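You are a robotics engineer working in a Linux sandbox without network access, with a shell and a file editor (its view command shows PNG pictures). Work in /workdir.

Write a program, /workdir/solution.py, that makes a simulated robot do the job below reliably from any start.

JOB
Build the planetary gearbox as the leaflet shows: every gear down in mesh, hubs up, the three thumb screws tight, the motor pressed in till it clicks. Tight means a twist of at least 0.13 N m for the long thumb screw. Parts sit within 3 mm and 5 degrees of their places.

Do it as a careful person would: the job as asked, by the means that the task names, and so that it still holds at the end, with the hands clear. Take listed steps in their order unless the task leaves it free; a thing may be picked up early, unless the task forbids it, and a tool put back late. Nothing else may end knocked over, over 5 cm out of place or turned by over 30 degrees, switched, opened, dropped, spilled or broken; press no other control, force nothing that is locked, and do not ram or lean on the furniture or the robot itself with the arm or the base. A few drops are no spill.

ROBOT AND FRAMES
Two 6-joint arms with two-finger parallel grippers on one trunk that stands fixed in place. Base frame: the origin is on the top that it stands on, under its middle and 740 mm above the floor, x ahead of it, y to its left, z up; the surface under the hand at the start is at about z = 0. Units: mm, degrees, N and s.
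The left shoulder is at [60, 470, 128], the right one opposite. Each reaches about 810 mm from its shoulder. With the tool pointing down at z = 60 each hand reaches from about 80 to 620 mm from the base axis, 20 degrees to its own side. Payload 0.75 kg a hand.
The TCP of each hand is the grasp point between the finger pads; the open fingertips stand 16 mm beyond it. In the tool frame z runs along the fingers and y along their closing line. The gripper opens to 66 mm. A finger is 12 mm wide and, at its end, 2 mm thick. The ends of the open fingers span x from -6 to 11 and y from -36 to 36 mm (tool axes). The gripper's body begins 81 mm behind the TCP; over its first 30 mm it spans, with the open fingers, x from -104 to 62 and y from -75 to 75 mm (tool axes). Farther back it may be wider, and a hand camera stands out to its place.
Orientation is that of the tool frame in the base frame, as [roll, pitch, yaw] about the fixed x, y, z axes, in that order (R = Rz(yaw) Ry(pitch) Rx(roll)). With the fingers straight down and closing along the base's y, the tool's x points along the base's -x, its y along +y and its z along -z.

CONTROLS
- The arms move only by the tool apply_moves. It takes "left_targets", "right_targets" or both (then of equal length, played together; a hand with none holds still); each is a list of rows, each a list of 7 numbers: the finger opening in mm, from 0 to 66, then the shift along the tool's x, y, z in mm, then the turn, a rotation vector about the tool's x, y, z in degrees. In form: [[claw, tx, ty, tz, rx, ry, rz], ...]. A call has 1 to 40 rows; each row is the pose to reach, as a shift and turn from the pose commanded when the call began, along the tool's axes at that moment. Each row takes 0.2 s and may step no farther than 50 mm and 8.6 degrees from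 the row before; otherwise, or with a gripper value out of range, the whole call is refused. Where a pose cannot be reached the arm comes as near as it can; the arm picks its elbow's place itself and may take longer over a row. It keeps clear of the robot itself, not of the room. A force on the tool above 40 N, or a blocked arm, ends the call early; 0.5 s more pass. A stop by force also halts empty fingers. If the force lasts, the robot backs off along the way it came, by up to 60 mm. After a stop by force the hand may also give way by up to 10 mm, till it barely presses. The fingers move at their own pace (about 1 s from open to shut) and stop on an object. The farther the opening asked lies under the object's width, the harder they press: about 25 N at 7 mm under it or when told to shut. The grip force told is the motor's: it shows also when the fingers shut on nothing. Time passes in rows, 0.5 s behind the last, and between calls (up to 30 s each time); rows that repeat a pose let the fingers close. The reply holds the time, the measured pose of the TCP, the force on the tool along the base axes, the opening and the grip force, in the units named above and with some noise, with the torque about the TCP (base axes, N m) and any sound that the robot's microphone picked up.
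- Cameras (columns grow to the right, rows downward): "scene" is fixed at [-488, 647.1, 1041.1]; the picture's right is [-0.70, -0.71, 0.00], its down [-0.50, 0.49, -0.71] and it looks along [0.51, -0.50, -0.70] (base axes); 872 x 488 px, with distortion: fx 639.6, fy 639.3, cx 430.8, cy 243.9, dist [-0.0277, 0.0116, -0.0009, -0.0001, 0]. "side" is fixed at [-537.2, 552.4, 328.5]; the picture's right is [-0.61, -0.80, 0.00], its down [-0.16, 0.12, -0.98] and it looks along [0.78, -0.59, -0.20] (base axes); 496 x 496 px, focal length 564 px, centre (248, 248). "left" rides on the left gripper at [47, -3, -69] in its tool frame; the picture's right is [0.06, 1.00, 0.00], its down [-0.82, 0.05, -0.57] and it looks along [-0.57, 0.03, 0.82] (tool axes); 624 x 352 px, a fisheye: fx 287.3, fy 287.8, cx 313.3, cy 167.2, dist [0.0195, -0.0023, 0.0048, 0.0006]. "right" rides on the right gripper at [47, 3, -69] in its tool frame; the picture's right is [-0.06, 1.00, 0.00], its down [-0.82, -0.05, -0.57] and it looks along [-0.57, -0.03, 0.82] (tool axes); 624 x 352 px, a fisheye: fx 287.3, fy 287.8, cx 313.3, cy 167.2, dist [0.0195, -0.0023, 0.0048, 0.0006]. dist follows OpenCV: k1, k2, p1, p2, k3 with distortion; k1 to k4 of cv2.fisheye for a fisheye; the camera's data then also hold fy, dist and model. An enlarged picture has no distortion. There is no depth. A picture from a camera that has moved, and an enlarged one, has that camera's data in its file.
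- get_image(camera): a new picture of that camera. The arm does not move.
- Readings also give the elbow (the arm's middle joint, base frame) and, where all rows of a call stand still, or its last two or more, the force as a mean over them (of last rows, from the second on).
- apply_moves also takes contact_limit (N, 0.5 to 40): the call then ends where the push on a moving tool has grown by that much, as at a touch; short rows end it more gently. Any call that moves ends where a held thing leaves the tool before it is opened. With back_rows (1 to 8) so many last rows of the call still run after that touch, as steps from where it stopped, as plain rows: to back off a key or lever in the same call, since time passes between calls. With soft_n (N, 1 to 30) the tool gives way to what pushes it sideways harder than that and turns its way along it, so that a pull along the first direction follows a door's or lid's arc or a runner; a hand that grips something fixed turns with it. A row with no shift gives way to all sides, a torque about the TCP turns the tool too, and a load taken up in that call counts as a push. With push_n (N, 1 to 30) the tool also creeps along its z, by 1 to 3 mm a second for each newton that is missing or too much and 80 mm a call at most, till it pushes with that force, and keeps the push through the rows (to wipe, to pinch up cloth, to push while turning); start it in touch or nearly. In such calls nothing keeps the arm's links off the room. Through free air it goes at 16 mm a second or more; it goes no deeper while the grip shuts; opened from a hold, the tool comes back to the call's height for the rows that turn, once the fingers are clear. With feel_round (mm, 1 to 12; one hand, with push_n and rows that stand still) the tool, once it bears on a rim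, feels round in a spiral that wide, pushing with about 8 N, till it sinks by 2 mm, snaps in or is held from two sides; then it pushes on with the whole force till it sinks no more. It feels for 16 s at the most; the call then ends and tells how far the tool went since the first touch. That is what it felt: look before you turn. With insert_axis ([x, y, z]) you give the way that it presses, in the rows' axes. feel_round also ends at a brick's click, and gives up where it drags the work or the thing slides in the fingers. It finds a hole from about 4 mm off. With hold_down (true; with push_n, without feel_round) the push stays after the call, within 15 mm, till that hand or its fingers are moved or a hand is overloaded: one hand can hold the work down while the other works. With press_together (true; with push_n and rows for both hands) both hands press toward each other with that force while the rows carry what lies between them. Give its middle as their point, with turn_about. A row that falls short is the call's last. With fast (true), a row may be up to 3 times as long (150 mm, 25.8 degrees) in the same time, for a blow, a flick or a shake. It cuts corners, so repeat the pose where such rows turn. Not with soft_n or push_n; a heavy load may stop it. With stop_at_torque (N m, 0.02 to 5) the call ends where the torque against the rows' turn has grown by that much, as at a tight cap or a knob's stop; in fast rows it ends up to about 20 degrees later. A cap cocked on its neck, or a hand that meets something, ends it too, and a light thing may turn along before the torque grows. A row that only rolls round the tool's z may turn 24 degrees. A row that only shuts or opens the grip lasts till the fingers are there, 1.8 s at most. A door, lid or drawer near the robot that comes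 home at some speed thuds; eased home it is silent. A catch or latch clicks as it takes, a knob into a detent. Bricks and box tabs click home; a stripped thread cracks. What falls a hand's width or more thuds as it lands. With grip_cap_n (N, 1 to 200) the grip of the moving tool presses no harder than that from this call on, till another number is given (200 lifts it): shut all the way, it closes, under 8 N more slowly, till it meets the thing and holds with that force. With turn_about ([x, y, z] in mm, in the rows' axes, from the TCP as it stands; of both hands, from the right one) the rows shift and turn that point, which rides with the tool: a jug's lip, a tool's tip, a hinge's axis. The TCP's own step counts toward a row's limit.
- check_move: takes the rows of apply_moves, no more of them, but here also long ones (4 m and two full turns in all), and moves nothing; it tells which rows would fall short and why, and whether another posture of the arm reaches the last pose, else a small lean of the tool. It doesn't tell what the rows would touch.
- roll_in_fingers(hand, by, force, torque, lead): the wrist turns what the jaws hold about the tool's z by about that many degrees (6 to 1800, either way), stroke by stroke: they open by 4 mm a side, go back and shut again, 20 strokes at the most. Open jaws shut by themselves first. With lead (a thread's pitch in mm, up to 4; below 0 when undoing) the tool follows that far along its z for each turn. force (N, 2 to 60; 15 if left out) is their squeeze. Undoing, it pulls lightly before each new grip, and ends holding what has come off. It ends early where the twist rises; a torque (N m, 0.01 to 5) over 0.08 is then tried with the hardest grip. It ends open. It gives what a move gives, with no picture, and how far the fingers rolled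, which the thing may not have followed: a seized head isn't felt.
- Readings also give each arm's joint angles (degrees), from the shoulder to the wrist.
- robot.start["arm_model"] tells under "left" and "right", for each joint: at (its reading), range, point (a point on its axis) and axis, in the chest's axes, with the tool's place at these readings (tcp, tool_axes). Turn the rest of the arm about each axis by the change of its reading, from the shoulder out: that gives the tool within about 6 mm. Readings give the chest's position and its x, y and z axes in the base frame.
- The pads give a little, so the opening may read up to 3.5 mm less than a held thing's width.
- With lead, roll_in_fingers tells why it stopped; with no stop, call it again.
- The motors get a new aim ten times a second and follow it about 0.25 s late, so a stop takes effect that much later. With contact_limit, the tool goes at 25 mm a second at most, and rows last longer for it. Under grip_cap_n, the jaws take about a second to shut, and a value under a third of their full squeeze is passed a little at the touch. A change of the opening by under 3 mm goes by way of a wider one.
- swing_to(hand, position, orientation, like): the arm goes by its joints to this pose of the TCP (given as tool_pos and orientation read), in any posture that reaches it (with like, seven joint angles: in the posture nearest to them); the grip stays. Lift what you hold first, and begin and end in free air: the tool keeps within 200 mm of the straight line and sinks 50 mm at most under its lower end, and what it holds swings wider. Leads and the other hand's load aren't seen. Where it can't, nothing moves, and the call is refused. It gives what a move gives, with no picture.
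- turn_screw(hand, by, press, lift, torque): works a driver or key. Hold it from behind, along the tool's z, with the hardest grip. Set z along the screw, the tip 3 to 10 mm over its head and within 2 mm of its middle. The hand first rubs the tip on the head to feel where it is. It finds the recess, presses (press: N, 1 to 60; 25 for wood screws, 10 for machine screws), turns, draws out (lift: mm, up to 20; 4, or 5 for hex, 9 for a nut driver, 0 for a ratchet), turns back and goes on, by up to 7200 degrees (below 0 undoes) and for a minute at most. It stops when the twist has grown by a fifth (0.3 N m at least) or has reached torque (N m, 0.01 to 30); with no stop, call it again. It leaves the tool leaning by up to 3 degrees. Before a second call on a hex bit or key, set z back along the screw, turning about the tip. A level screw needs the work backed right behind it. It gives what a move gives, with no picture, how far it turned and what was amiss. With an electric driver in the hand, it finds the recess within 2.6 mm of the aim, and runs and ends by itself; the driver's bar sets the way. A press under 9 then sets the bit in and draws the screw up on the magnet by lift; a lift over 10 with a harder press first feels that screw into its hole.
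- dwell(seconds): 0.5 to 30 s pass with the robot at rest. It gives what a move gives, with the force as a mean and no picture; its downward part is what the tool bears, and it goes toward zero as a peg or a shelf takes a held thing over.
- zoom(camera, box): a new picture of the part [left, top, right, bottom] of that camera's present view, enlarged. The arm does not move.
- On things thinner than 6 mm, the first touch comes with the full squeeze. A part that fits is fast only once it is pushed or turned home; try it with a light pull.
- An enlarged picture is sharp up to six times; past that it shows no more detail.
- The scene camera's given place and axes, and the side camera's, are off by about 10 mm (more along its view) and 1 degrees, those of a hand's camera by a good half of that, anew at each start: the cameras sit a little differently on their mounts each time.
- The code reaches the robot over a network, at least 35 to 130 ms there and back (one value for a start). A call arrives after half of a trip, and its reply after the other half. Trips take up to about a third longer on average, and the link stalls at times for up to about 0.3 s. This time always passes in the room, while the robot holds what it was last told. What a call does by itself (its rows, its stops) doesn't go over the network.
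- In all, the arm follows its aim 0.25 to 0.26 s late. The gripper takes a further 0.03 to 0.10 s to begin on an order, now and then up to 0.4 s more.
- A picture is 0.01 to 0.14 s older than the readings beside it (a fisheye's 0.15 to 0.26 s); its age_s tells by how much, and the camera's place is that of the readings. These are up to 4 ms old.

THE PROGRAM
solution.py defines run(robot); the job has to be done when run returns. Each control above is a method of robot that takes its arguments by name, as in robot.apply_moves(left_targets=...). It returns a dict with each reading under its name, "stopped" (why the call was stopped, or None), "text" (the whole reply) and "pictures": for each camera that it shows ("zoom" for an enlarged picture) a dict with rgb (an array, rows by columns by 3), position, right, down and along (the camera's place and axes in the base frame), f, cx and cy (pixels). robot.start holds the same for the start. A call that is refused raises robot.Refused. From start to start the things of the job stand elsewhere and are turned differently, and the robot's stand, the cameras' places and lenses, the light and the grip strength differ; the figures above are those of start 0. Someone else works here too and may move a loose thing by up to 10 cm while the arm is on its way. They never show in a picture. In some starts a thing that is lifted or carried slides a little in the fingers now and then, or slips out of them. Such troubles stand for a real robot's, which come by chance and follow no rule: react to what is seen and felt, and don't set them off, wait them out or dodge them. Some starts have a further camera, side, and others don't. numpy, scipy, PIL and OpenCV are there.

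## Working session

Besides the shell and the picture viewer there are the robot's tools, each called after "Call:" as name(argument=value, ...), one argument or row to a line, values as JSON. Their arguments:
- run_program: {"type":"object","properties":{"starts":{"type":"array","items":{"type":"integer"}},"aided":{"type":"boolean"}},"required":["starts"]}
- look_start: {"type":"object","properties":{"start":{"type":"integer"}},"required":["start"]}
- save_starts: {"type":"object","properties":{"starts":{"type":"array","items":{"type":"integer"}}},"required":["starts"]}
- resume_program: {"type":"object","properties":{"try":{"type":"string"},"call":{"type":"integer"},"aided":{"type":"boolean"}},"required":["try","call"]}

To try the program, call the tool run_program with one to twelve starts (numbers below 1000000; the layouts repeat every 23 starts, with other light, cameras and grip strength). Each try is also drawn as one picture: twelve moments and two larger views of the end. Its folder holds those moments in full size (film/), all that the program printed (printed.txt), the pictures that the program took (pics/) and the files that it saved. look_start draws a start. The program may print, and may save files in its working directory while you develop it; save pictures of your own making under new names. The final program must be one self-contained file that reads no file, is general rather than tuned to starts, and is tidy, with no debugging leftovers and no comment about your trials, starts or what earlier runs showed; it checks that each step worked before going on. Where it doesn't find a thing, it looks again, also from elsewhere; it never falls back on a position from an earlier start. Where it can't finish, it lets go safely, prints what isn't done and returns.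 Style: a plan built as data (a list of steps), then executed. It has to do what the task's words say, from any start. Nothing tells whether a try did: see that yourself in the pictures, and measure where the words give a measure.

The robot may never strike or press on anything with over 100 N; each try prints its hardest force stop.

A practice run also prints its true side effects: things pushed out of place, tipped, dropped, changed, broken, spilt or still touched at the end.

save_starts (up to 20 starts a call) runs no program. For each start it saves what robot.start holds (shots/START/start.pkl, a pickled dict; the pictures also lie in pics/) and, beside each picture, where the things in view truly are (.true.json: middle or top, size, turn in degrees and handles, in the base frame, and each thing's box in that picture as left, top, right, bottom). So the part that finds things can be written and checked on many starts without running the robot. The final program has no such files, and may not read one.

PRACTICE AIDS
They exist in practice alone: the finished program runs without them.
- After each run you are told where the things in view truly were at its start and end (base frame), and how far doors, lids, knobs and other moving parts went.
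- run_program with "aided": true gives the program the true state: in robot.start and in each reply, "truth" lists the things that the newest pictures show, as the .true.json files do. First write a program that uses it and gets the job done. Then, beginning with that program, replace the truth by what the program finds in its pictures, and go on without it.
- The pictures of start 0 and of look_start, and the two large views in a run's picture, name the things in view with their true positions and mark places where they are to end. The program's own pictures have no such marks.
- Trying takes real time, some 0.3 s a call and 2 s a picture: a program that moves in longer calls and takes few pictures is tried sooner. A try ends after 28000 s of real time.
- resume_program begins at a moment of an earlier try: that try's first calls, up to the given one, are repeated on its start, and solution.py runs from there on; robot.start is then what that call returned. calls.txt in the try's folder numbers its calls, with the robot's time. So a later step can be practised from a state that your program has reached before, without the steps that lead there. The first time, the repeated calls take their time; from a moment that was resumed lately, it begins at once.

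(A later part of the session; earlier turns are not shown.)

Call:
run_program(
  starts=[8,9,10,11,12,13,14,15,16,17,18,19],
)

```text
start 8: the program ran to its end; ended at 1240 s after 698 calls; force stops 0; side effects: none; picture: runs/023_start8/film.png
truly, at the start (base frame, mm): gearbox stand middle [170.0, -5.0, 20.0], turned -95.0 degrees; wide ball bearing middle [75.0, 140.0, 13.0], turned -90.0 degrees; blue planet carrier middle [95.0, 330.0, 33.0], turned -90.0 degrees; green planet carrier middle [95.0, 230.0, 29.0], turned -90.0 degrees; orange ring gear middle [230.0, 308.0, 23.0], turned -90.0 degrees; yellow planet gear middle [123.0, -132.0, 18.0], turned -90.0 degrees; yellow planet gear middle [123.0, -192.0, 18.0], turned -83.0 degrees; yellow planet gear middle [123.0, -252.0, 18.0], turned -76.0 degrees; orange ring gear middle [230.0, 172.0, 23.0], turned -90.0 degrees; yellow planet gear middle [63.0, -132.0, 18.0], turned -90.0 degrees; yellow planet gear middle [63.0, -192.0, 18.0], turned -83.0 degrees; yellow planet gear middle [63.0, -252.0, 18.0], turned -76.0 degrees; red sun gear middle [137.0, 140.0, 24.0], turned -90.0 degrees; grey gearbox lid middle [237.0, -168.0, 32.0], turned -90.0 degrees; long thumb screw middle [195.0, -348.0, 63.0], turned -90.0 degrees; long thumb screw middle [133.0, -348.0, 63.0], turned -90.0 degrees
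truly, at the end (base frame, mm): gearbox stand middle [172.0, -7.0, 20.0], turned -98.0 degrees; wide ball bearing middle [171.0, -7.0, 40.0], turned -85.0 degrees; blue planet carrier middle [172.0, -7.0, 42.0], turned -41.0 degrees; green planet carrier middle [172.0, -7.0, 71.0], turned -49.0 degrees; orange ring gear middle [178.0, -8.0, 70.0], turned -98.0 degrees; yellow planet gear middle [164.0, 15.0, 59.0], turned -91.0 degrees; yellow planet gear middle [195.0, -12.0, 59.0], turned -92.0 degrees; yellow planet gear middle [154.0, -23.0, 84.0], turned -73.0 degrees; orange ring gear middle [178.0, -8.0, 45.0], turned -98.0 degrees; yellow planet gear middle [156.0, -25.0, 59.0], turned -93.0 degrees; yellow planet gear middle [167.0, 16.0, 84.0], turned -102.0 degrees; yellow planet gear middle [194.0, -15.0, 84.0], turned -77.0 degrees; red sun gear middle [172.0, -7.0, 91.0], turned -84.0 degrees; grey gearbox lid middle [181.0, -9.0, 103.0], turned -98.0 degrees; long thumb screw middle [219.0, -14.0, 79.0], turned -55.0 degrees; long thumb screw middle [153.0, 37.0, 79.0], turned -20.0 degrees
The gearbox is built.
cpu 100

start 9: the program ran to its end; ended at 1218 s after 663 calls; force stops 0; side effects: none; picture: runs/023_start9/film.png
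truly, at the start (base frame, mm): gearbox stand middle [136.0, -4.0, 20.0], turned -83.0 degrees; wide ball bearing middle [25.0, 140.0, 13.0], turned -90.0 degrees; blue planet carrier middle [45.0, 330.0, 33.0], turned -90.0 degrees; green planet carrier middle [45.0, 230.0, 29.0], turned -90.0 degrees; orange ring gear middle [180.0, 308.0, 23.0], turned -90.0 degrees; yellow planet gear middle [73.0, -132.0, 18.0], turned -90.0 degrees; yellow planet gear middle [73.0, -192.0, 18.0], turned -83.0 degrees; yellow planet gear middle [73.0, -252.0, 18.0], turned -76.0 degrees; orange ring gear middle [180.0, 172.0, 23.0], turned -90.0 degrees; yellow planet gear middle [13.0, -132.0, 18.0], turned -90.0 degrees; yellow planet gear middle [13.0, -192.0, 18.0], turned -83.0 degrees; yellow planet gear middle [13.0, -252.0, 18.0], turned -76.0 degrees; red sun gear middle [87.0, 140.0, 24.0], turned -90.0 degrees; grey gearbox lid middle [187.0, -168.0, 32.0], turned -90.0 degrees; long thumb screw middle [145.0, -348.0, 63.0], turned -90.0 degrees; long thumb screw middle [83.0, -348.0, 63.0], turned -90.0 degrees
truly, at the end (base frame, mm): gearbox stand middle [136.0, -3.0, 20.0], turned -82.0 degrees; wide ball bearing middle [135.0, -3.0, 40.0], turned -83.0 degrees; blue planet carrier middle [135.0, -3.0, 42.0], turned -24.0 degrees; green planet carrier middle [136.0, -3.0, 71.0], turned -149.0 degrees; orange ring gear middle [142.0, -2.0, 70.0], turned -82.0 degrees; yellow planet gear middle [159.0, 0.0, 59.0], turned -77.0 degrees; yellow planet gear middle [123.0, 18.0, 84.0], turned -66.0 degrees; orange ring gear middle [142.0, -2.0, 45.0], turned -82.0 degrees; yellow planet gear middle [126.0, -24.0, 59.0], turned -78.0 degrees; yellow planet gear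 middle [159.0, -2.0, 84.0], turned -67.0 degrees; yellow planet gear middle [124.0, -23.0, 84.0], turned -68.0 degrees; red sun gear middle [136.0, -3.0, 91.0], turned -81.0 degrees; grey gearbox lid middle [145.0, -1.0, 103.0], turned -82.0 degrees; long thumb screw middle [183.0, 4.0, 79.0], turned -39.0 degrees; long thumb screw middle [106.0, 35.0, 79.0], turned -28.0 degrees; long thumb screw middle [118.0, -47.0, 79.0], turned -134.0 degrees
The gearbox is built.
cpu 104

start 10: the program ran to its end; ended at 1157 s after 672 calls; force stops 0; side effects: none; picture: runs/023_start10/film.png
truly, at the start (base frame, mm): gearbox stand middle [181.0, 2.0, 20.0], turned -83.0 degrees; wide ball bearing middle [25.0, 140.0, 13.0], turned -90.0 degrees; blue planet carrier middle [45.0, 330.0, 33.0], turned -90.0 degrees; green planet carrier middle [45.0, 230.0, 29.0], turned -90.0 degrees; orange ring gear middle [180.0, 308.0, 23.0], turned -90.0 degrees; yellow planet gear middle [73.0, -132.0, 18.0], turned -90.0 degrees; yellow planet gear middle [73.0, -192.0, 18.0], turned -83.0 degrees; yellow planet gear middle [73.0, -252.0, 18.0], turned -76.0 degrees; orange ring gear middle [180.0, 172.0, 23.0], turned -90.0 degrees; yellow planet gear middle [13.0, -132.0, 18.0], turned -90.0 degrees; yellow planet gear middle [13.0, -192.0, 18.0], turned -83.0 degrees; yellow planet gear middle [13.0, -252.0, 18.0], turned -76.0 degrees; red sun gear middle [87.0, 140.0, 24.0], turned -90.0 degrees; grey gearbox lid middle [187.0, -168.0, 32.0], turned -90.0 degrees; long thumb screw middle [145.0, -348.0, 63.0], turned -90.0 degrees; long thumb screw middle [83.0, -348.0, 63.0], turned -90.0 degrees
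truly, at the end (base frame, mm): gearbox stand middle [181.0, 4.0, 20.0], turned -83.0 degrees; wide ball bearing middle [180.0, 4.0, 40.0], turned -83.0 degrees; blue planet carrier middle [180.0, 4.0, 42.0], turned -25.0 degrees; green planet carrier middle [180.0, 4.0, 71.0], turned -32.0 degrees; orange ring gear middle [187.0, 5.0, 70.0], turned -83.0 degrees; yellow planet gear middle [204.0, 6.0, 59.0], turned -77.0 degrees; yellow planet gear middle [168.0, -16.0, 84.0], turned -63.0 degrees; orange ring gear middle [187.0, 5.0, 45.0], turned -83.0 degrees; yellow planet gear middle [170.0, -17.0, 59.0], turned -77.0 degrees; yellow planet gear middle [169.0, 25.0, 84.0], turned -95.0 degrees; yellow planet gear middle [204.0, 4.0, 84.0], turned -92.0 degrees; red sun gear middle [181.0, 4.0, 91.0], turned -90.0 degrees; grey gearbox lid middle [190.0, 6.0, 103.0], turned -83.0 degrees; long thumb screw middle [228.0, 10.0, 79.0], turned -40.0 degrees; long thumb screw middle [152.0, 42.0, 79.0], turned -16.0 degrees; long thumb screw middle [162.0, -40.0, 79.0], turned -121.0 degrees
The gearbox is built.
cpu 96

start 11: the program ran to its end; ended at 1258 s after 732 calls; force stops 0; side effects: none; picture: runs/023_start11/film.png
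truly, at the start (base frame, mm): gearbox stand middle [157.0, 2.0, 20.0], turned -97.0 degrees; wide ball bearing middle [25.0, 140.0, 13.0], turned -90.0 degrees; blue planet carrier middle [45.0, 330.0, 33.0], turned -90.0 degrees; green planet carrier middle [45.0, 230.0, 29.0], turned -90.0 degrees; orange ring gear middle [180.0, 308.0, 23.0], turned -90.0 degrees; yellow planet gear middle [73.0, -132.0, 18.0], turned -90.0 degrees; yellow planet gear middle [73.0, -192.0, 18.0], turned -83.0 degrees; yellow planet gear middle [73.0, -252.0, 18.0], turned -76.0 degrees; orange ring gear middle [180.0, 172.0, 23.0], turned -90.0 degrees; yellow planet gear middle [13.0, -132.0, 18.0], turned -90.0 degrees; yellow planet gear middle [13.0, -192.0, 18.0], turned -83.0 degrees; yellow planet gear middle [13.0, -252.0, 18.0], turned -76.0 degrees; red sun gear middle [87.0, 140.0, 24.0], turned -90.0 degrees; grey gearbox lid middle [187.0, -168.0, 32.0], turned -90.0 degrees; long thumb screw middle [145.0, -348.0, 63.0], turned -90.0 degrees; long thumb screw middle [83.0, -348.0, 63.0], turned -90.0 degrees
truly, at the end (base frame, mm): gearbox stand middle [157.0, 2.0, 20.0], turned -97.0 degrees; wide ball bearing middle [157.0, 2.0, 40.0], turned -83.0 degrees; blue planet carrier middle [157.0, 2.0, 42.0], turned -39.0 degrees; green planet carrier middle [157.0, 2.0, 71.0], turned -47.0 degrees; orange ring gear middle [164.0, 1.0, 70.0], turned -97.0 degrees; yellow planet gear middle [180.0, -1.0, 59.0], turned -91.0 degrees; yellow planet gear middle [140.0, -14.0, 84.0], turned -75.0 degrees; orange ring gear middle [164.0, 1.0, 45.0], turned -97.0 degrees; yellow planet gear middle [142.0, -16.0, 59.0], turned -91.0 degrees; yellow planet gear middle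 [152.0, 25.0, 84.0], turned -75.0 degrees; yellow planet gear middle [180.0, -5.0, 84.0], turned -75.0 degrees; red sun gear middle [157.0, 2.0, 91.0], turned -80.0 degrees; grey gearbox lid middle [167.0, 1.0, 104.0], turned -97.0 degrees; long thumb screw middle [205.0, -4.0, 83.0], turned -20.0 degrees; long thumb screw middle [138.0, 46.0, 83.0], turned 7.0 degrees; long thumb screw middle [128.0, -37.0, 83.0], turned -97.0 degrees
Stopped: no thumb screw is to be seen.
Not done: thumb screw 3 through the lid; thumb screw 1 tight; thumb screw 2 tight; thumb screw 3 tight; the motor into the lid; the motor pressed home
cpu 130

start 12: the program ran to its end; ended at 1129 s after 637 calls; force stops 0; side effects: none; picture: runs/023_start12/film.png
truly, at the start (base frame, mm): gearbox stand middle [156.0, -7.0, 20.0], turned -94.0 degrees; wide ball bearing middle [75.0, 140.0, 13.0], turned -90.0 degrees; blue planet carrier middle [95.0, 330.0, 33.0], turned -90.0 degrees; green planet carrier middle [95.0, 230.0, 29.0], turned -90.0 degrees; orange ring gear middle [230.0, 308.0, 23.0], turned -90.0 degrees; yellow planet gear middle [123.0, -132.0, 18.0], turned -90.0 degrees; yellow planet gear middle [123.0, -192.0, 18.0], turned -83.0 degrees; yellow planet gear middle [123.0, -252.0, 18.0], turned -76.0 degrees; orange ring gear middle [230.0, 172.0, 23.0], turned -90.0 degrees; yellow planet gear middle [63.0, -132.0, 18.0], turned -90.0 degrees; yellow planet gear middle [63.0, -192.0, 18.0], turned -83.0 degrees; yellow planet gear middle [63.0, -252.0, 18.0], turned -76.0 degrees; red sun gear middle [137.0, 140.0, 24.0], turned -90.0 degrees; grey gearbox lid middle [237.0, -168.0, 32.0], turned -90.0 degrees; long thumb screw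 middle [195.0, -348.0, 63.0], turned -90.0 degrees; long thumb screw middle [133.0, -348.0, 63.0], turned -90.0 degrees
truly, at the end (base frame, mm): gearbox stand middle [156.0, -11.0, 20.0], turned -94.0 degrees; wide ball bearing middle [156.0, -11.0, 40.0], turned -80.0 degrees; blue planet carrier middle [156.0, -11.0, 42.0], turned -34.0 degrees; green planet carrier middle [155.0, -11.0, 71.0], turned -33.0 degrees; orange ring gear middle [162.0, -11.0, 70.0], turned -94.0 degrees; yellow planet gear middle [145.0, 10.0, 59.0], turned -94.0 degrees; yellow planet gear middle [179.0, -13.0, 59.0], turned -95.0 degrees; yellow planet gear middle [143.0, -31.0, 84.0], turned -68.0 degrees; orange ring gear middle [162.0, -11.0, 45.0], turned -94.0 degrees; yellow planet gear middle [142.0, -31.0, 59.0], turned -93.0 degrees; yellow planet gear middle [145.0, 10.0, 84.0], turned -97.0 degrees; yellow planet gear middle [179.0, -12.0, 84.0], turned -68.0 degrees; red sun gear middle [156.0, -11.0, 91.0], turned -87.0 degrees; grey gearbox lid middle [165.0, -12.0, 103.0], turned -95.0 degrees; long thumb screw middle [135.0, 33.0, 79.0], turned -22.0 degrees; long thumb screw middle [204.0, -14.0, 79.0], turned -50.0 degrees
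The gearbox is built.
cpu 97

start 13: the program ran to its end; ended at 450 s after 263 calls; force stops 0; side effects: none; picture: runs/023_start13/film.png
truly, at the start (base frame, mm): gearbox stand middle [163.0, -2.0, 20.0], turned -87.0 degrees; wide ball bearing middle [75.0, 140.0, 13.0], turned -90.0 degrees; blue planet carrier middle [95.0, 330.0, 33.0], turned -90.0 degrees; green planet carrier middle [95.0, 230.0, 29.0], turned -90.0 degrees; orange ring gear middle [230.0, 308.0, 23.0], turned -90.0 degrees; yellow planet gear middle [125.0, -139.0, 18.0], turned -94.0 degrees; yellow planet gear middle [121.0, -199.0, 18.0], turned -87.0 degrees; yellow planet gear middle [117.0, -259.0, 18.0], turned -80.0 degrees; orange ring gear middle [230.0, 172.0, 23.0], turned -90.0 degrees; yellow planet gear middle [65.0, -136.0, 18.0], turned -94.0 degrees; yellow planet gear middle [61.0, -195.0, 18.0], turned -87.0 degrees; yellow planet gear middle [57.0, -255.0, 18.0], turned -80.0 degrees; red sun gear middle [137.0, 140.0, 24.0], turned -90.0 degrees; grey gearbox lid middle [236.0, -183.0, 32.0], turned -94.0 degrees; long thumb screw middle [183.0, -360.0, 63.0], turned -94.0 degrees; long thumb screw middle [121.0, -356.0, 63.0], turned -94.0 degrees
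truly, at the end (base frame, mm): gearbox stand middle [163.0, -2.0, 20.0], turned -87.0 degrees; wide ball bearing middle [163.0, -2.0, 40.0], turned -87.0 degrees; blue planet carrier middle [144.0, 139.0, 33.0], turned -38.0 degrees; green planet carrier middle [74.0, 260.0, 32.0], turned 30.0 degrees; orange ring gear middle [230.0, 309.0, 23.0], turned -90.0 degrees; yellow planet gear middle [125.0, -139.0, 18.0], turned -94.0 degrees; yellow planet gear middle [121.0, -199.0, 18.0], turned -87.0 degrees; yellow planet gear middle [117.0, -259.0, 18.0], turned -80.0 degrees; orange ring gear middle [229.0, 173.0, 23.0], turned -90.0 degrees; yellow planet gear middle [65.0, -136.0, 18.0], turned -94.0 degrees; yellow planet gear middle [61.0, -195.0, 18.0], turned -87.0 degrees; yellow planet gear middle [57.0, -255.0, 18.0], turned -80.0 degrees; red sun gear middle [140.0, 85.0, 15.0], turned -102.0 degrees; grey gearbox lid middle [236.0, -183.0, 32.0], turned -94.0 degrees; long thumb screw middle [183.0, -360.0, 63.0], turned -94.0 degrees; long thumb screw middle [121.0, -356.0, 63.0], turned -94.0 degrees
Stopped: the blue carrier is not to be seen in the fingers.
Not done: the blue carrier into the bearing; the lower ring gear onto the stand; planet gear 1 onto the blue carrier; planet gear 2 onto the blue carrier; planet gear 3 onto the blue carrier; the green carrier between the planets; the upper ring gear onto the lower; planet gear 4 onto the green carrier; planet gear 5 onto the green carrier; planet gear 6 onto the green carrier; the sun gear between the planets; the lid onto the ring gears; thumb screw 1 through the lid; thumb screw 2 through the lid; thumb screw 3 through the lid; thumb screw 1 tight; thumb screw 2 tight; thumb screw 3 tight; the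 motor into the lid; the motor pressed home
cpu 55

start 14: the program ran to its end; ended at 1177 s after 674 calls; force stops 0; side effects: none; picture: runs/023_start14/film.png
truly, at the start (base frame, mm): gearbox stand middle [152.0, -1.0, 20.0], turned -82.0 degrees; wide ball bearing middle [75.0, 140.0, 13.0], turned -90.0 degrees; blue planet carrier middle [95.0, 330.0, 33.0], turned -90.0 degrees; green planet carrier middle [95.0, 230.0, 29.0], turned -90.0 degrees; orange ring gear middle [230.0, 308.0, 23.0], turned -90.0 degrees; yellow planet gear middle [128.0, -138.0, 18.0], turned -92.0 degrees; yellow planet gear middle [126.0, -198.0, 18.0], turned -85.0 degrees; yellow planet gear middle [124.0, -258.0, 18.0], turned -78.0 degrees; orange ring gear middle [230.0, 172.0, 23.0], turned -90.0 degrees; yellow planet gear middle [68.0, -136.0, 18.0], turned -92.0 degrees; yellow planet gear middle [66.0, -196.0, 18.0], turned -85.0 degrees; yellow planet gear middle [64.0, -256.0, 18.0], turned -78.0 degrees; red sun gear middle [137.0, 140.0, 24.0], turned -90.0 degrees; grey gearbox lid middle [241.0, -178.0, 32.0], turned -92.0 degrees; long thumb screw middle [193.0, -356.0, 63.0], turned -92.0 degrees; long thumb screw middle [131.0, -354.0, 63.0], turned -92.0 degrees
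truly, at the end (base frame, mm): gearbox stand middle [152.0, 1.0, 20.0], turned -81.0 degrees; wide ball bearing middle [152.0, 1.0, 40.0], turned -81.0 degrees; blue planet carrier middle [151.0, 1.0, 42.0], turned -22.0 degrees; green planet carrier middle [152.0, 1.0, 71.0], turned -142.0 degrees; orange ring gear middle [158.0, 2.0, 70.0], turned -81.0 degrees; yellow planet gear middle [137.0, 20.0, 59.0], turned -82.0 degrees; yellow planet gear middle [175.0, 4.0, 59.0], turned -81.0 degrees; yellow planet gear middle [137.0, 20.0, 84.0], turned -81.0 degrees; orange ring gear middle [158.0, 2.0, 45.0], turned -81.0 degrees; yellow planet gear middle [143.0, -21.0, 59.0], turned -80.0 degrees; yellow planet gear middle [175.0, 4.0, 84.0], turned -81.0 degrees; yellow planet gear middle [143.0, -21.0, 84.0], turned -80.0 degrees; red sun gear middle [152.0, 1.0, 91.0], turned -84.0 degrees; grey gearbox lid middle [161.0, 2.0, 103.0], turned -82.0 degrees; long thumb screw middle [122.0, 38.0, 79.0], turned -30.0 degrees; long thumb screw middle [199.0, 8.0, 79.0], turned -32.0 degrees
The gearbox is built.
cpu 101

start 15: the program ran to its end; ended at 1119 s after 618 calls; force stops 0; side effects: none; picture: runs/023_start15/film.png
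truly, at the start (base frame, mm): gearbox stand middle [134.0, 4.0, 20.0], turned -84.0 degrees; wide ball bearing middle [25.0, 140.0, 13.0], turned -90.0 degrees; blue planet carrier middle [45.0, 330.0, 33.0], turned -90.0 degrees; green planet carrier middle [45.0, 230.0, 29.0], turned -90.0 degrees; orange ring gear middle [180.0, 308.0, 23.0], turned -90.0 degrees; yellow planet gear middle [73.0, -132.0, 18.0], turned -90.0 degrees; yellow planet gear middle [73.0, -192.0, 18.0], turned -83.0 degrees; yellow planet gear middle [73.0, -252.0, 18.0], turned -76.0 degrees; orange ring gear middle [180.0, 172.0, 23.0], turned -90.0 degrees; yellow planet gear middle [13.0, -132.0, 18.0], turned -90.0 degrees; yellow planet gear middle [13.0, -192.0, 18.0], turned -83.0 degrees; yellow planet gear middle [13.0, -252.0, 18.0], turned -76.0 degrees; red sun gear middle [87.0, 140.0, 24.0], turned -90.0 degrees; grey gearbox lid middle [187.0, -168.0, 32.0], turned -90.0 degrees; long thumb screw middle [145.0, -348.0, 63.0], turned -90.0 degrees; long thumb screw middle [83.0, -348.0, 63.0], turned -90.0 degrees
truly, at the end (base frame, mm): gearbox stand middle [135.0, 5.0, 20.0], turned -83.0 degrees; wide ball bearing middle [134.0, 5.0, 40.0], turned -83.0 degrees; blue planet carrier middle [134.0, 5.0, 42.0], turned -25.0 degrees; green planet carrier middle [134.0, 5.0, 71.0], turned -33.0 degrees; orange ring gear middle [141.0, 6.0, 70.0], turned -83.0 degrees; yellow planet gear middle [120.0, 25.0, 59.0], turned -80.0 degrees; yellow planet gear middle [158.0, 7.0, 59.0], turned -78.0 degrees; yellow planet gear middle [121.0, -15.0, 84.0], turned -62.0 degrees; orange ring gear middle [141.0, 6.0, 45.0], turned -83.0 degrees; yellow planet gear middle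 [124.0, -16.0, 59.0], turned -77.0 degrees; yellow planet gear middle [123.0, 27.0, 84.0], turned -96.0 degrees; yellow planet gear middle [158.0, 4.0, 84.0], turned -65.0 degrees; red sun gear middle [134.0, 5.0, 91.0], turned -91.0 degrees; grey gearbox lid middle [144.0, 6.0, 103.0], turned -83.0 degrees; long thumb screw middle [182.0, 11.0, 79.0], turned -41.0 degrees; long thumb screw middle [106.0, 44.0, 79.0], turned -16.0 degrees
The gearbox is built.
cpu 98

start 16: the program ran to its end; ended at 1163 s after 637 calls; force stops 0; side effects: none; picture: runs/023_start16/film.png
truly, at the start (base frame, mm): gearbox stand middle [145.0, 0.0, 20.0], turned -90.0 degrees; wide ball bearing middle [25.0, 140.0, 13.0], turned -90.0 degrees; blue planet carrier middle [45.0, 330.0, 33.0], turned -90.0 degrees; green planet carrier middle [45.0, 230.0, 29.0], turned -90.0 degrees; orange ring gear middle [180.0, 308.0, 23.0], turned -90.0 degrees; yellow planet gear middle [70.0, -136.0, 18.0], turned -88.0 degrees; yellow planet gear middle [72.0, -196.0, 18.0], turned -81.0 degrees; yellow planet gear middle [75.0, -256.0, 18.0], turned -74.0 degrees; orange ring gear middle [180.0, 172.0, 23.0], turned -90.0 degrees; yellow planet gear middle [10.0, -138.0, 18.0], turned -88.0 degrees; yellow planet gear middle [13.0, -198.0, 18.0], turned -81.0 degrees; yellow planet gear middle [15.0, -258.0, 18.0], turned -74.0 degrees; red sun gear middle [87.0, 140.0, 24.0], turned -90.0 degrees; grey gearbox lid middle [185.0, -168.0, 32.0], turned -88.0 degrees; long thumb screw middle [150.0, -349.0, 63.0], turned -88.0 degrees; long thumb screw middle [88.0, -351.0, 63.0], turned -88.0 degrees
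truly, at the end (base frame, mm): gearbox stand middle [145.0, -1.0, 20.0], turned -91.0 degrees; wide ball bearing middle [145.0, -1.0, 40.0], turned -90.0 degrees; blue planet carrier middle [145.0, -1.0, 42.0], turned -33.0 degrees; green planet carrier middle [145.0, -1.0, 71.0], turned -38.0 degrees; orange ring gear middle [152.0, -1.0, 70.0], turned -91.0 degrees; yellow planet gear middle [134.0, 20.0, 59.0], turned -88.0 degrees; yellow planet gear middle [169.0, -2.0, 59.0], turned -88.0 degrees; yellow planet gear middle [130.0, -20.0, 84.0], turned -80.0 degrees; orange ring gear middle [152.0, -1.0, 45.0], turned -91.0 degrees; yellow planet gear middle [132.0, -21.0, 59.0], turned -89.0 degrees; yellow planet gear middle [136.0, 21.0, 84.0], turned -78.0 degrees; yellow planet gear middle [169.0, -4.0, 84.0], turned -79.0 degrees; red sun gear middle [145.0, -1.0, 91.0], turned -85.0 degrees; grey gearbox lid middle [155.0, -1.0, 103.0], turned -91.0 degrees; long thumb screw middle [193.0, -2.0, 79.0], turned -85.0 degrees; long thumb screw middle [122.0, 41.0, 79.0], turned -7.0 degrees
The gearbox is built.
cpu 100

start 17: the program ran to its end; ended at 1104 s after 631 calls; force stops 0; side effects: none; picture: runs/023_start17/film.png
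truly, at the start (base frame, mm): gearbox stand middle [157.0, 8.0, 20.0], turned -93.0 degrees; wide ball bearing middle [25.0, 140.0, 13.0], turned -90.0 degrees; blue planet carrier middle [45.0, 330.0, 33.0], turned -90.0 degrees; green planet carrier middle [45.0, 230.0, 29.0], turned -90.0 degrees; orange ring gear middle [180.0, 308.0, 23.0], turned -90.0 degrees; yellow planet gear middle [70.0, -143.0, 18.0], turned -87.0 degrees; yellow planet gear middle [73.0, -202.0, 18.0], turned -81.0 degrees; yellow planet gear middle [76.0, -261.0, 18.0], turned -74.0 degrees; orange ring gear middle [180.0, 172.0, 23.0], turned -90.0 degrees; yellow planet gear middle [10.0, -146.0, 18.0], turned -87.0 degrees; yellow planet gear middle [13.0, -206.0, 18.0], turned -80.0 degrees; yellow planet gear middle [16.0, -265.0, 18.0], turned -73.0 degrees; red sun gear middle [87.0, 140.0, 24.0], turned -90.0 degrees; grey gearbox lid middle [187.0, -172.0, 32.0], turned -88.0 degrees; long thumb screw middle [151.0, -350.0, 63.0], turned -88.0 degrees; long thumb screw middle [89.0, -351.0, 63.0], turned -87.0 degrees
truly, at the end (base frame, mm): gearbox stand middle [152.0, 14.0, 20.0], turned -95.0 degrees; wide ball bearing middle [152.0, 15.0, 40.0], turned -80.0 degrees; blue planet carrier middle [151.0, 15.0, 42.0], turned -37.0 degrees; green planet carrier middle [151.0, 15.0, 71.0], turned -47.0 degrees; orange ring gear middle [159.0, 14.0, 70.0], turned -95.0 degrees; yellow planet gear middle [142.0, 37.0, 59.0], turned -90.0 degrees; yellow planet gear middle [175.0, 12.0, 59.0], turned -90.0 degrees; yellow planet gear middle [134.0, -1.0, 84.0], turned -71.0 degrees; orange ring gear middle [159.0, 14.0, 45.0], turned -95.0 degrees; yellow planet gear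 middle [137.0, -4.0, 59.0], turned -89.0 degrees; yellow planet gear middle [146.0, 39.0, 84.0], turned -71.0 degrees; yellow planet gear middle [174.0, 8.0, 84.0], turned -70.0 degrees; red sun gear middle [151.0, 15.0, 91.0], turned -83.0 degrees; grey gearbox lid middle [162.0, 14.0, 103.0], turned -95.0 degrees; long thumb screw middle [199.0, 10.0, 79.0], turned -27.0 degrees; long thumb screw middle [131.0, 58.0, 79.0], turned -3.0 degrees
The gearbox is built.
cpu 94

start 18: the program ran to its end; ended at 1288 s after 705 calls; force stops 0; side effects: none; picture: runs/023_start18/film.png
truly, at the start (base frame, mm): gearbox stand middle [136.0, -12.0, 20.0], turned -90.0 degrees; wide ball bearing middle [25.0, 140.0, 13.0], turned -90.0 degrees; blue planet carrier middle [45.0, 330.0, 33.0], turned -90.0 degrees; green planet carrier middle [45.0, 230.0, 29.0], turned -90.0 degrees; orange ring gear middle [180.0, 308.0, 23.0], turned -90.0 degrees; yellow planet gear middle [74.0, -143.0, 18.0], turned -91.0 degrees; yellow planet gear middle [73.0, -203.0, 18.0], turned -84.0 degrees; yellow planet gear middle [73.0, -263.0, 18.0], turned -77.0 degrees; orange ring gear middle [180.0, 172.0, 23.0], turned -90.0 degrees; yellow planet gear middle [14.0, -142.0, 18.0], turned -90.0 degrees; yellow planet gear middle [13.0, -202.0, 18.0], turned -83.0 degrees; yellow planet gear middle [13.0, -262.0, 18.0], turned -76.0 degrees; red sun gear middle [87.0, 140.0, 24.0], turned -90.0 degrees; grey gearbox lid middle [187.0, -179.0, 32.0], turned -91.0 degrees; long thumb screw middle [144.0, -358.0, 63.0], turned -92.0 degrees; long thumb screw middle [81.0, -356.0, 63.0], turned -90.0 degrees
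truly, at the end (base frame, mm): gearbox stand middle [132.0, -21.0, 20.0], turned -88.0 degrees; wide ball bearing middle [132.0, -21.0, 40.0], turned -86.0 degrees; blue planet carrier middle [132.0, -21.0, 42.0], turned -28.0 degrees; green planet carrier middle [131.0, -21.0, 71.0], turned -149.0 degrees; orange ring gear middle [139.0, -20.0, 70.0], turned -88.0 degrees; yellow planet gear middle [119.0, -1.0, 59.0], turned -89.0 degrees; yellow planet gear middle [155.0, -20.0, 59.0], turned -87.0 degrees; yellow planet gear middle [119.0, 0.0, 84.0], turned -57.0 degrees; orange ring gear middle [139.0, -20.0, 45.0], turned -88.0 degrees; yellow planet gear middle [120.0, -42.0, 59.0], turned -86.0 degrees; yellow planet gear middle [155.0, -20.0, 84.0], turned -85.0 degrees; yellow planet gear middle [120.0, -42.0, 84.0], turned -84.0 degrees; red sun gear middle [132.0, -20.0, 91.0], turned -93.0 degrees; grey gearbox lid middle [142.0, -20.0, 103.0], turned -88.0 degrees; long thumb screw middle [180.0, -19.0, 79.0], turned -51.0 degrees; long thumb screw middle [106.0, 20.0, 79.0], turned -21.0 degrees
The gearbox is built.
cpu 98

start 19: the program ran to its end; ended at 1209 s after 699 calls; force stops 0; side effects: none; picture: runs/023_start19/film.png
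truly, at the start (base frame, mm): gearbox stand middle [148.0, -2.0, 20.0], turned -97.0 degrees; wide ball bearing middle [25.0, 140.0, 13.0], turned -90.0 degrees; blue planet carrier middle [45.0, 330.0, 33.0], turned -90.0 degrees; green planet carrier middle [45.0, 230.0, 29.0], turned -90.0 degrees; orange ring gear middle [180.0, 308.0, 23.0], turned -90.0 degrees; yellow planet gear middle [77.0, -141.0, 18.0], turned -93.0 degrees; yellow planet gear middle [74.0, -201.0, 18.0], turned -86.0 degrees; yellow planet gear middle [72.0, -261.0, 18.0], turned -79.0 degrees; orange ring gear middle [180.0, 172.0, 23.0], turned -90.0 degrees; yellow planet gear middle [17.0, -138.0, 18.0], turned -93.0 degrees; yellow planet gear middle [14.0, -198.0, 18.0], turned -86.0 degrees; yellow planet gear middle [12.0, -258.0, 18.0], turned -79.0 degrees; red sun gear middle [87.0, 140.0, 24.0], turned -90.0 degrees; grey gearbox lid middle [189.0, -183.0, 32.0], turned -93.0 degrees; long thumb screw middle [139.0, -360.0, 63.0], turned -93.0 degrees; long thumb screw middle [77.0, -357.0, 63.0], turned -93.0 degrees
truly, at the end (base frame, mm): gearbox stand middle [148.0, -2.0, 20.0], turned -97.0 degrees; wide ball bearing middle [148.0, -2.0, 40.0], turned -80.0 degrees; blue planet carrier middle [148.0, -2.0, 42.0], turned -37.0 degrees; green planet carrier middle [148.0, -2.0, 71.0], turned -37.0 degrees; orange ring gear middle [155.0, -2.0, 70.0], turned -97.0 degrees; yellow planet gear middle [172.0, -5.0, 59.0], turned -96.0 degrees; yellow planet gear middle [134.0, -21.0, 84.0], turned -69.0 degrees; orange ring gear middle [155.0, -2.0, 45.0], turned -97.0 degrees; yellow planet gear middle [133.0, -21.0, 59.0], turned -99.0 degrees; yellow planet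 gear middle [138.0, 20.0, 84.0], turned -98.0 degrees; yellow planet gear middle [171.0, -5.0, 84.0], turned -67.0 degrees; red sun gear middle [148.0, -2.0, 91.0], turned -96.0 degrees; grey gearbox lid middle [158.0, -3.0, 103.0], turned -97.0 degrees; long thumb screw middle [195.0, -8.0, 79.0], turned -46.0 degrees; long thumb screw middle [129.0, 43.0, 79.0], turned -20.0 degrees; long thumb screw middle [119.0, -40.0, 79.0], turned -124.0 degrees
The gearbox is built.
cpu 104
```

```bash
cd /workdir; for s in 8 9 10 11 12 13 14 15 16 17 18 19; do echo "--- $s $(tail -1 runs/023_start$s/log.txt)"; grep "TROUBLE\|recover\|   \* \|sits False\|REFUSED" runs/023_start$s/log.txt | grep -v "torque grew" | cut -c1-190 | head -14; done
```

```text
--- 8 [698 1240s] END real 2364
[110 203s]    * apply_moves {'left hand out of reach, approached as far as the arm can': "row 4 (row 4: the arm would meet the robot's body; short by 3.0 mm and 0.0 degrees)"}
[110 203s]   TROUBLE in arrive : the left arm did not get through: row 4 (row 4: the arm would meet the robot's body; short by 3.0 mm and 0.0 degrees)
[110 203s]   recover False
[111 203s]    * check_move {'left hand would fall short': "row 2 (row 2: the arm would meet the robot's body; short by 9.0 mm and 0.0 degrees; no clear posture reaches the last pose from her
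[691 1230s]    * apply_moves {'heard': 'snap'}
--- 9 [663 1218s] END real 2241
[94 178s]    * check_move {'left hand would fall short': "row 2 (row 2: the arm would meet the robot's body; short by 41.0 mm and 0.0 degrees; no clear posture reaches the last pose from her
[95 178s]    * check_move {'left hand would fall short': "row 2 (row 2: the arm would meet the robot's body; short by 40.0 mm and 0.0 degrees; no clear posture reaches the last pose from her
[656 1207s]    * apply_moves {'heard': 'snap'}
--- 10 [672 1157s] END real 2305
[95 164s]    * check_move {'left hand would fall short': "row 2 (row 2: the arm would meet the robot's body; short by 32.0 mm and 0.0 degrees; no clear posture reaches the last pose from her
[96 164s]    * check_move {'left hand would fall short': "row 2 (row 2: the arm would meet the robot's body; short by 30.0 mm and 0.0 degrees; no clear posture reaches the last pose from her
[398 635s]    * apply_moves {'stopped': 'stopped in row 9 (right hand): the held thing left the tool; the commanded pose is now the measured one', 'stopped in row 9 (right hand)': 'the held 
[398 635s]   TROUBLE in travel : the right arm did not get through: stopped in row 9 (right hand): the held thing left the tool; the commanded pose is now the measured one
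[400 638s]   recover False
[665 1147s]    * apply_moves {'heard': 'snap'}
--- 11 [732 1258s] END real 2086
[94 168s]    * check_move {'left hand would fall short': "row 2 (row 2: the arm would meet the robot's body; short by 9.0 mm and 0.0 degrees; no clear posture reaches the last pose from here
[367 576s]    * apply_moves {'stopped': 'stopped in row 6 (right hand): the held thing left the tool; the commanded pose is now the measured one', 'stopped in row 6 (right hand)': 'the held 
[367 576s]   TROUBLE in pick : the right arm did not get through: stopped in row 6 (right hand): the held thing left the tool; the commanded pose is now the measured one
[369 580s]   recover False
[485 763s]   sits False
[486 763s]   recover False
[526 846s]   TROUBLE in find : no thumb screw is to be seen
[526 846s]   recover False
[567 928s]   TROUBLE in find : no thumb screw is to be seen
[567 928s]   recover False
[608 1009s]   TROUBLE in find : no thumb screw is to be seen
[608 1009s]   recover False
[649 1092s]   TROUBLE in find : no thumb screw is to be seen
[649 1092s]   recover False
--- 12 [637 1128s] END real 2242
[94 168s]    * check_move {'left hand would fall short': "row 2 (row 2: the arm would meet the robot's body; short by 5.0 mm and 0.0 degrees; no clear posture reaches the last pose from here
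[630 1119s]    * apply_moves {'heard': 'snap'}
--- 13 [263 450s] END real 739
[94 166s]    * check_move {'left hand would fall short': "row 2 (row 2: the arm would meet the robot's body; short by 8.0 mm and 0.0 degrees; no clear posture reaches the last pose from here
[95 166s]    * check_move {'left hand would fall short': "row 2 (row 2: the arm would meet the robot's body; short by 8.0 mm and 0.0 degrees; no clear posture reaches the last pose from here
[106 185s]    * apply_moves {'stopped': 'stopped in row 14 (left hand): the held thing left the tool; the commanded pose is now the measured one', 'stopped in row 14 (left hand)': 'the held 
[106 185s]   TROUBLE in travel : the left arm did not get through: stopped in row 14 (left hand): the held thing left the tool; the commanded pose is now the measured one
[108 189s]   recover False
[149 268s]   TROUBLE in find : no blue carrier is to be seen
[149 268s]   recover False
[175 305s]   TROUBLE in inspect : the blue carrier is not to be seen in the fingers
[182 323s]   recover False
[197 340s]   TROUBLE in inspect : the blue carrier is not to be seen in the fingers
[203 355s]   recover False
[216 368s]   TROUBLE in inspect : the blue carrier is not to be seen in the fingers
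[221 381s]   recover False
[236 398s]   TROUBLE in inspect : the blue carrier is not to be seen in the fingers
--- 14 [674 1177s] END real 2166
[90 163s]    * check_move {'left hand would fall short': "row 2 (row 2: the arm would meet the robot's body; short by 14.0 mm and 0.0 degrees; no clear posture reaches the last pose from her
[91 163s]    * check_move {'left hand would fall short': "row 2 (row 2: the arm would meet the robot's body; short by 13.0 mm and 0.0 degrees; no clear posture reaches the last pose from her
[667 1167s]    * apply_moves {'heard': 'snap'}
--- 15 [618 1119s] END real 2263
[94 174s]    * check_move {'left hand would fall short': "row 2 (row 2: the arm would meet the robot's body; short by 30.0 mm and 0.0 degrees; no clear posture reaches the last pose from her
[95 174s]    * check_move {'left hand would fall short': "row 2 (row 2: the arm would meet the robot's body; short by 30.0 mm and 0.0 degrees; no clear posture reaches the last pose from her
[96 174s]    * check_move {'left hand would fall short': "row 2 (row 2: the arm would meet the robot's body; short by 4.0 mm and 0.0 degrees; no clear posture reaches the last pose from here
[97 174s]    * check_move {'left hand would fall short': "row 2 (row 2: the arm would meet the robot's body; short by 23.0 mm and 0.0 degrees; no clear posture reaches the last pose from her
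[98 174s]    * check_move {'left hand would fall short': "row 2 (row 2: the arm would meet the robot's body; short by 25.0 mm and 0.0 degrees; no clear posture reaches the last pose from her
[611 1108s]    * apply_moves {'heard': 'snap'}
--- 16 [637 1163s] END real 2232
[94 176s]    * check_move {'left hand would fall short': "row 2 (row 2: the arm would meet the robot's body; short by 19.0 mm and 0.0 degrees; no clear posture reaches the last pose from her
[630 1153s]    * apply_moves {'heard': 'snap'}
--- 17 [631 1104s] END real 2202
[91 163s]    * check_move {'left hand would fall short': "row 2 (row 2: the arm would meet the robot's body; short by 29.0 mm and 0.0 degrees; no clear posture reaches the last pose from her
[92 163s]    * check_move {'left hand would fall short': "row 2 (row 2: the arm would meet the robot's body; short by 16.0 mm and 0.0 degrees; no clear posture reaches the last pose from her
[93 163s]    * check_move {'left hand would fall short': "row 2 (row 2: the arm would meet the robot's body; short by 33.0 mm and 0.0 degrees; no clear posture reaches the last pose from her
[94 163s]    * check_move {'left hand would fall short': "row 2 (row 2: the arm would meet the robot's body; short by 33.0 mm and 0.0 degrees; no clear posture reaches the last pose from her
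[95 163s]    * check_move {'left hand would fall short': "row 2 (row 2: the arm would meet the robot's body; short by 25.0 mm and 0.0 degrees; no clear posture reaches the last pose from her
[96 163s]    * check_move {'left hand would fall short': "row 2 (row 2: the arm would meet the robot's body; short by 34.0 mm and 0.0 degrees; no clear posture reaches the last pose from her
[533 921s]    * apply_moves {'stopped': 'stopped in row 17 (left hand): the held thing left the tool; the commanded pose is now the measured one', 'stopped in row 17 (left hand)': 'the held 
[533 921s]   TROUBLE in roll_to : the left hand did not get round: stopped in row 17 (left hand): the held thing left the tool; the commanded pose is now the measured one
[537 927s]   recover False
[624 1093s]    * apply_moves {'heard': 'snap'}
--- 18 [705 1288s] END real 2340
[93 170s]    * check_move {'left hand would fall short': "row 2 (row 2: the arm would meet the robot's body; short by 32.0 mm and 0.0 degrees; no clear posture reaches the last pose from her
[94 170s]    * check_move {'left hand would fall short': "row 2 (row 2: the arm would meet the robot's body; short by 15.0 mm and 0.0 degrees; no clear posture reaches the last pose from her
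[95 170s]    * check_move {'left hand would fall short': "row 2 (row 2: the arm would meet the robot's body; short by 38.0 mm and 0.0 degrees; no clear posture reaches the last pose from her
[96 170s]    * check_move {'left hand would fall short': "row 2 (row 2: the arm would meet the robot's body; short by 39.0 mm and 0.0 degrees; no clear posture reaches the last pose from her
[97 170s]    * check_move {'left hand would fall short': "row 2 (row 2: the arm would meet the robot's body; short by 32.0 mm and 0.0 degrees; no clear posture reaches the last pose from her
[98 170s]    * check_move {'left hand would fall short': "row 2 (row 2: the arm would meet the robot's body; short by 38.0 mm and 0.0 degrees; no clear posture reaches the last pose from her
[648 1191s]    * apply_moves {'stopped': 'stopped in row 17 (right hand): the held thing left the tool; the commanded pose is now the measured one', 'stopped in row 17 (right hand)': 'the he
[648 1191s]   TROUBLE in roll_to : the right hand did not get round: stopped in row 17 (right hand): the held thing left the tool; the commanded pose is now the measured one
[652 1197s]   recover False
[701 1279s]    * apply_moves {'heard': 'snap'}
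--- 19 [699 1209s] END real 2197
[130 227s]    * check_move {'left hand would fall short': "row 2 (row 2: the arm would meet the robot's body; short by 34.0 mm and 0.0 degrees; no clear posture reaches the last pose from he
[131 227s]    * check_move {'left hand would fall short': "row 2 (row 2: the arm would meet the robot's body; short by 19.0 mm and 0.0 degrees; no clear posture reaches the last pose from he
[132 227s]    * check_move {'left hand would fall short': "row 2 (row 2: the arm would meet the robot's body; short by 39.0 mm and 0.0 degrees; no clear posture reaches the last pose from he
[133 227s]    * check_move {'left hand would fall short': "row 2 (row 2: the arm would meet the robot's body; short by 36.0 mm and 0.0 degrees; no clear posture reaches the last pose from he
[134 227s]    * check_move {'left hand would fall short': "row 2 (row 2: the arm would meet the robot's body; short by 31.0 mm and 0.0 degrees; no clear posture reaches the last pose from he
[692 1199s]    * apply_moves {'heard': 'snap'}
```

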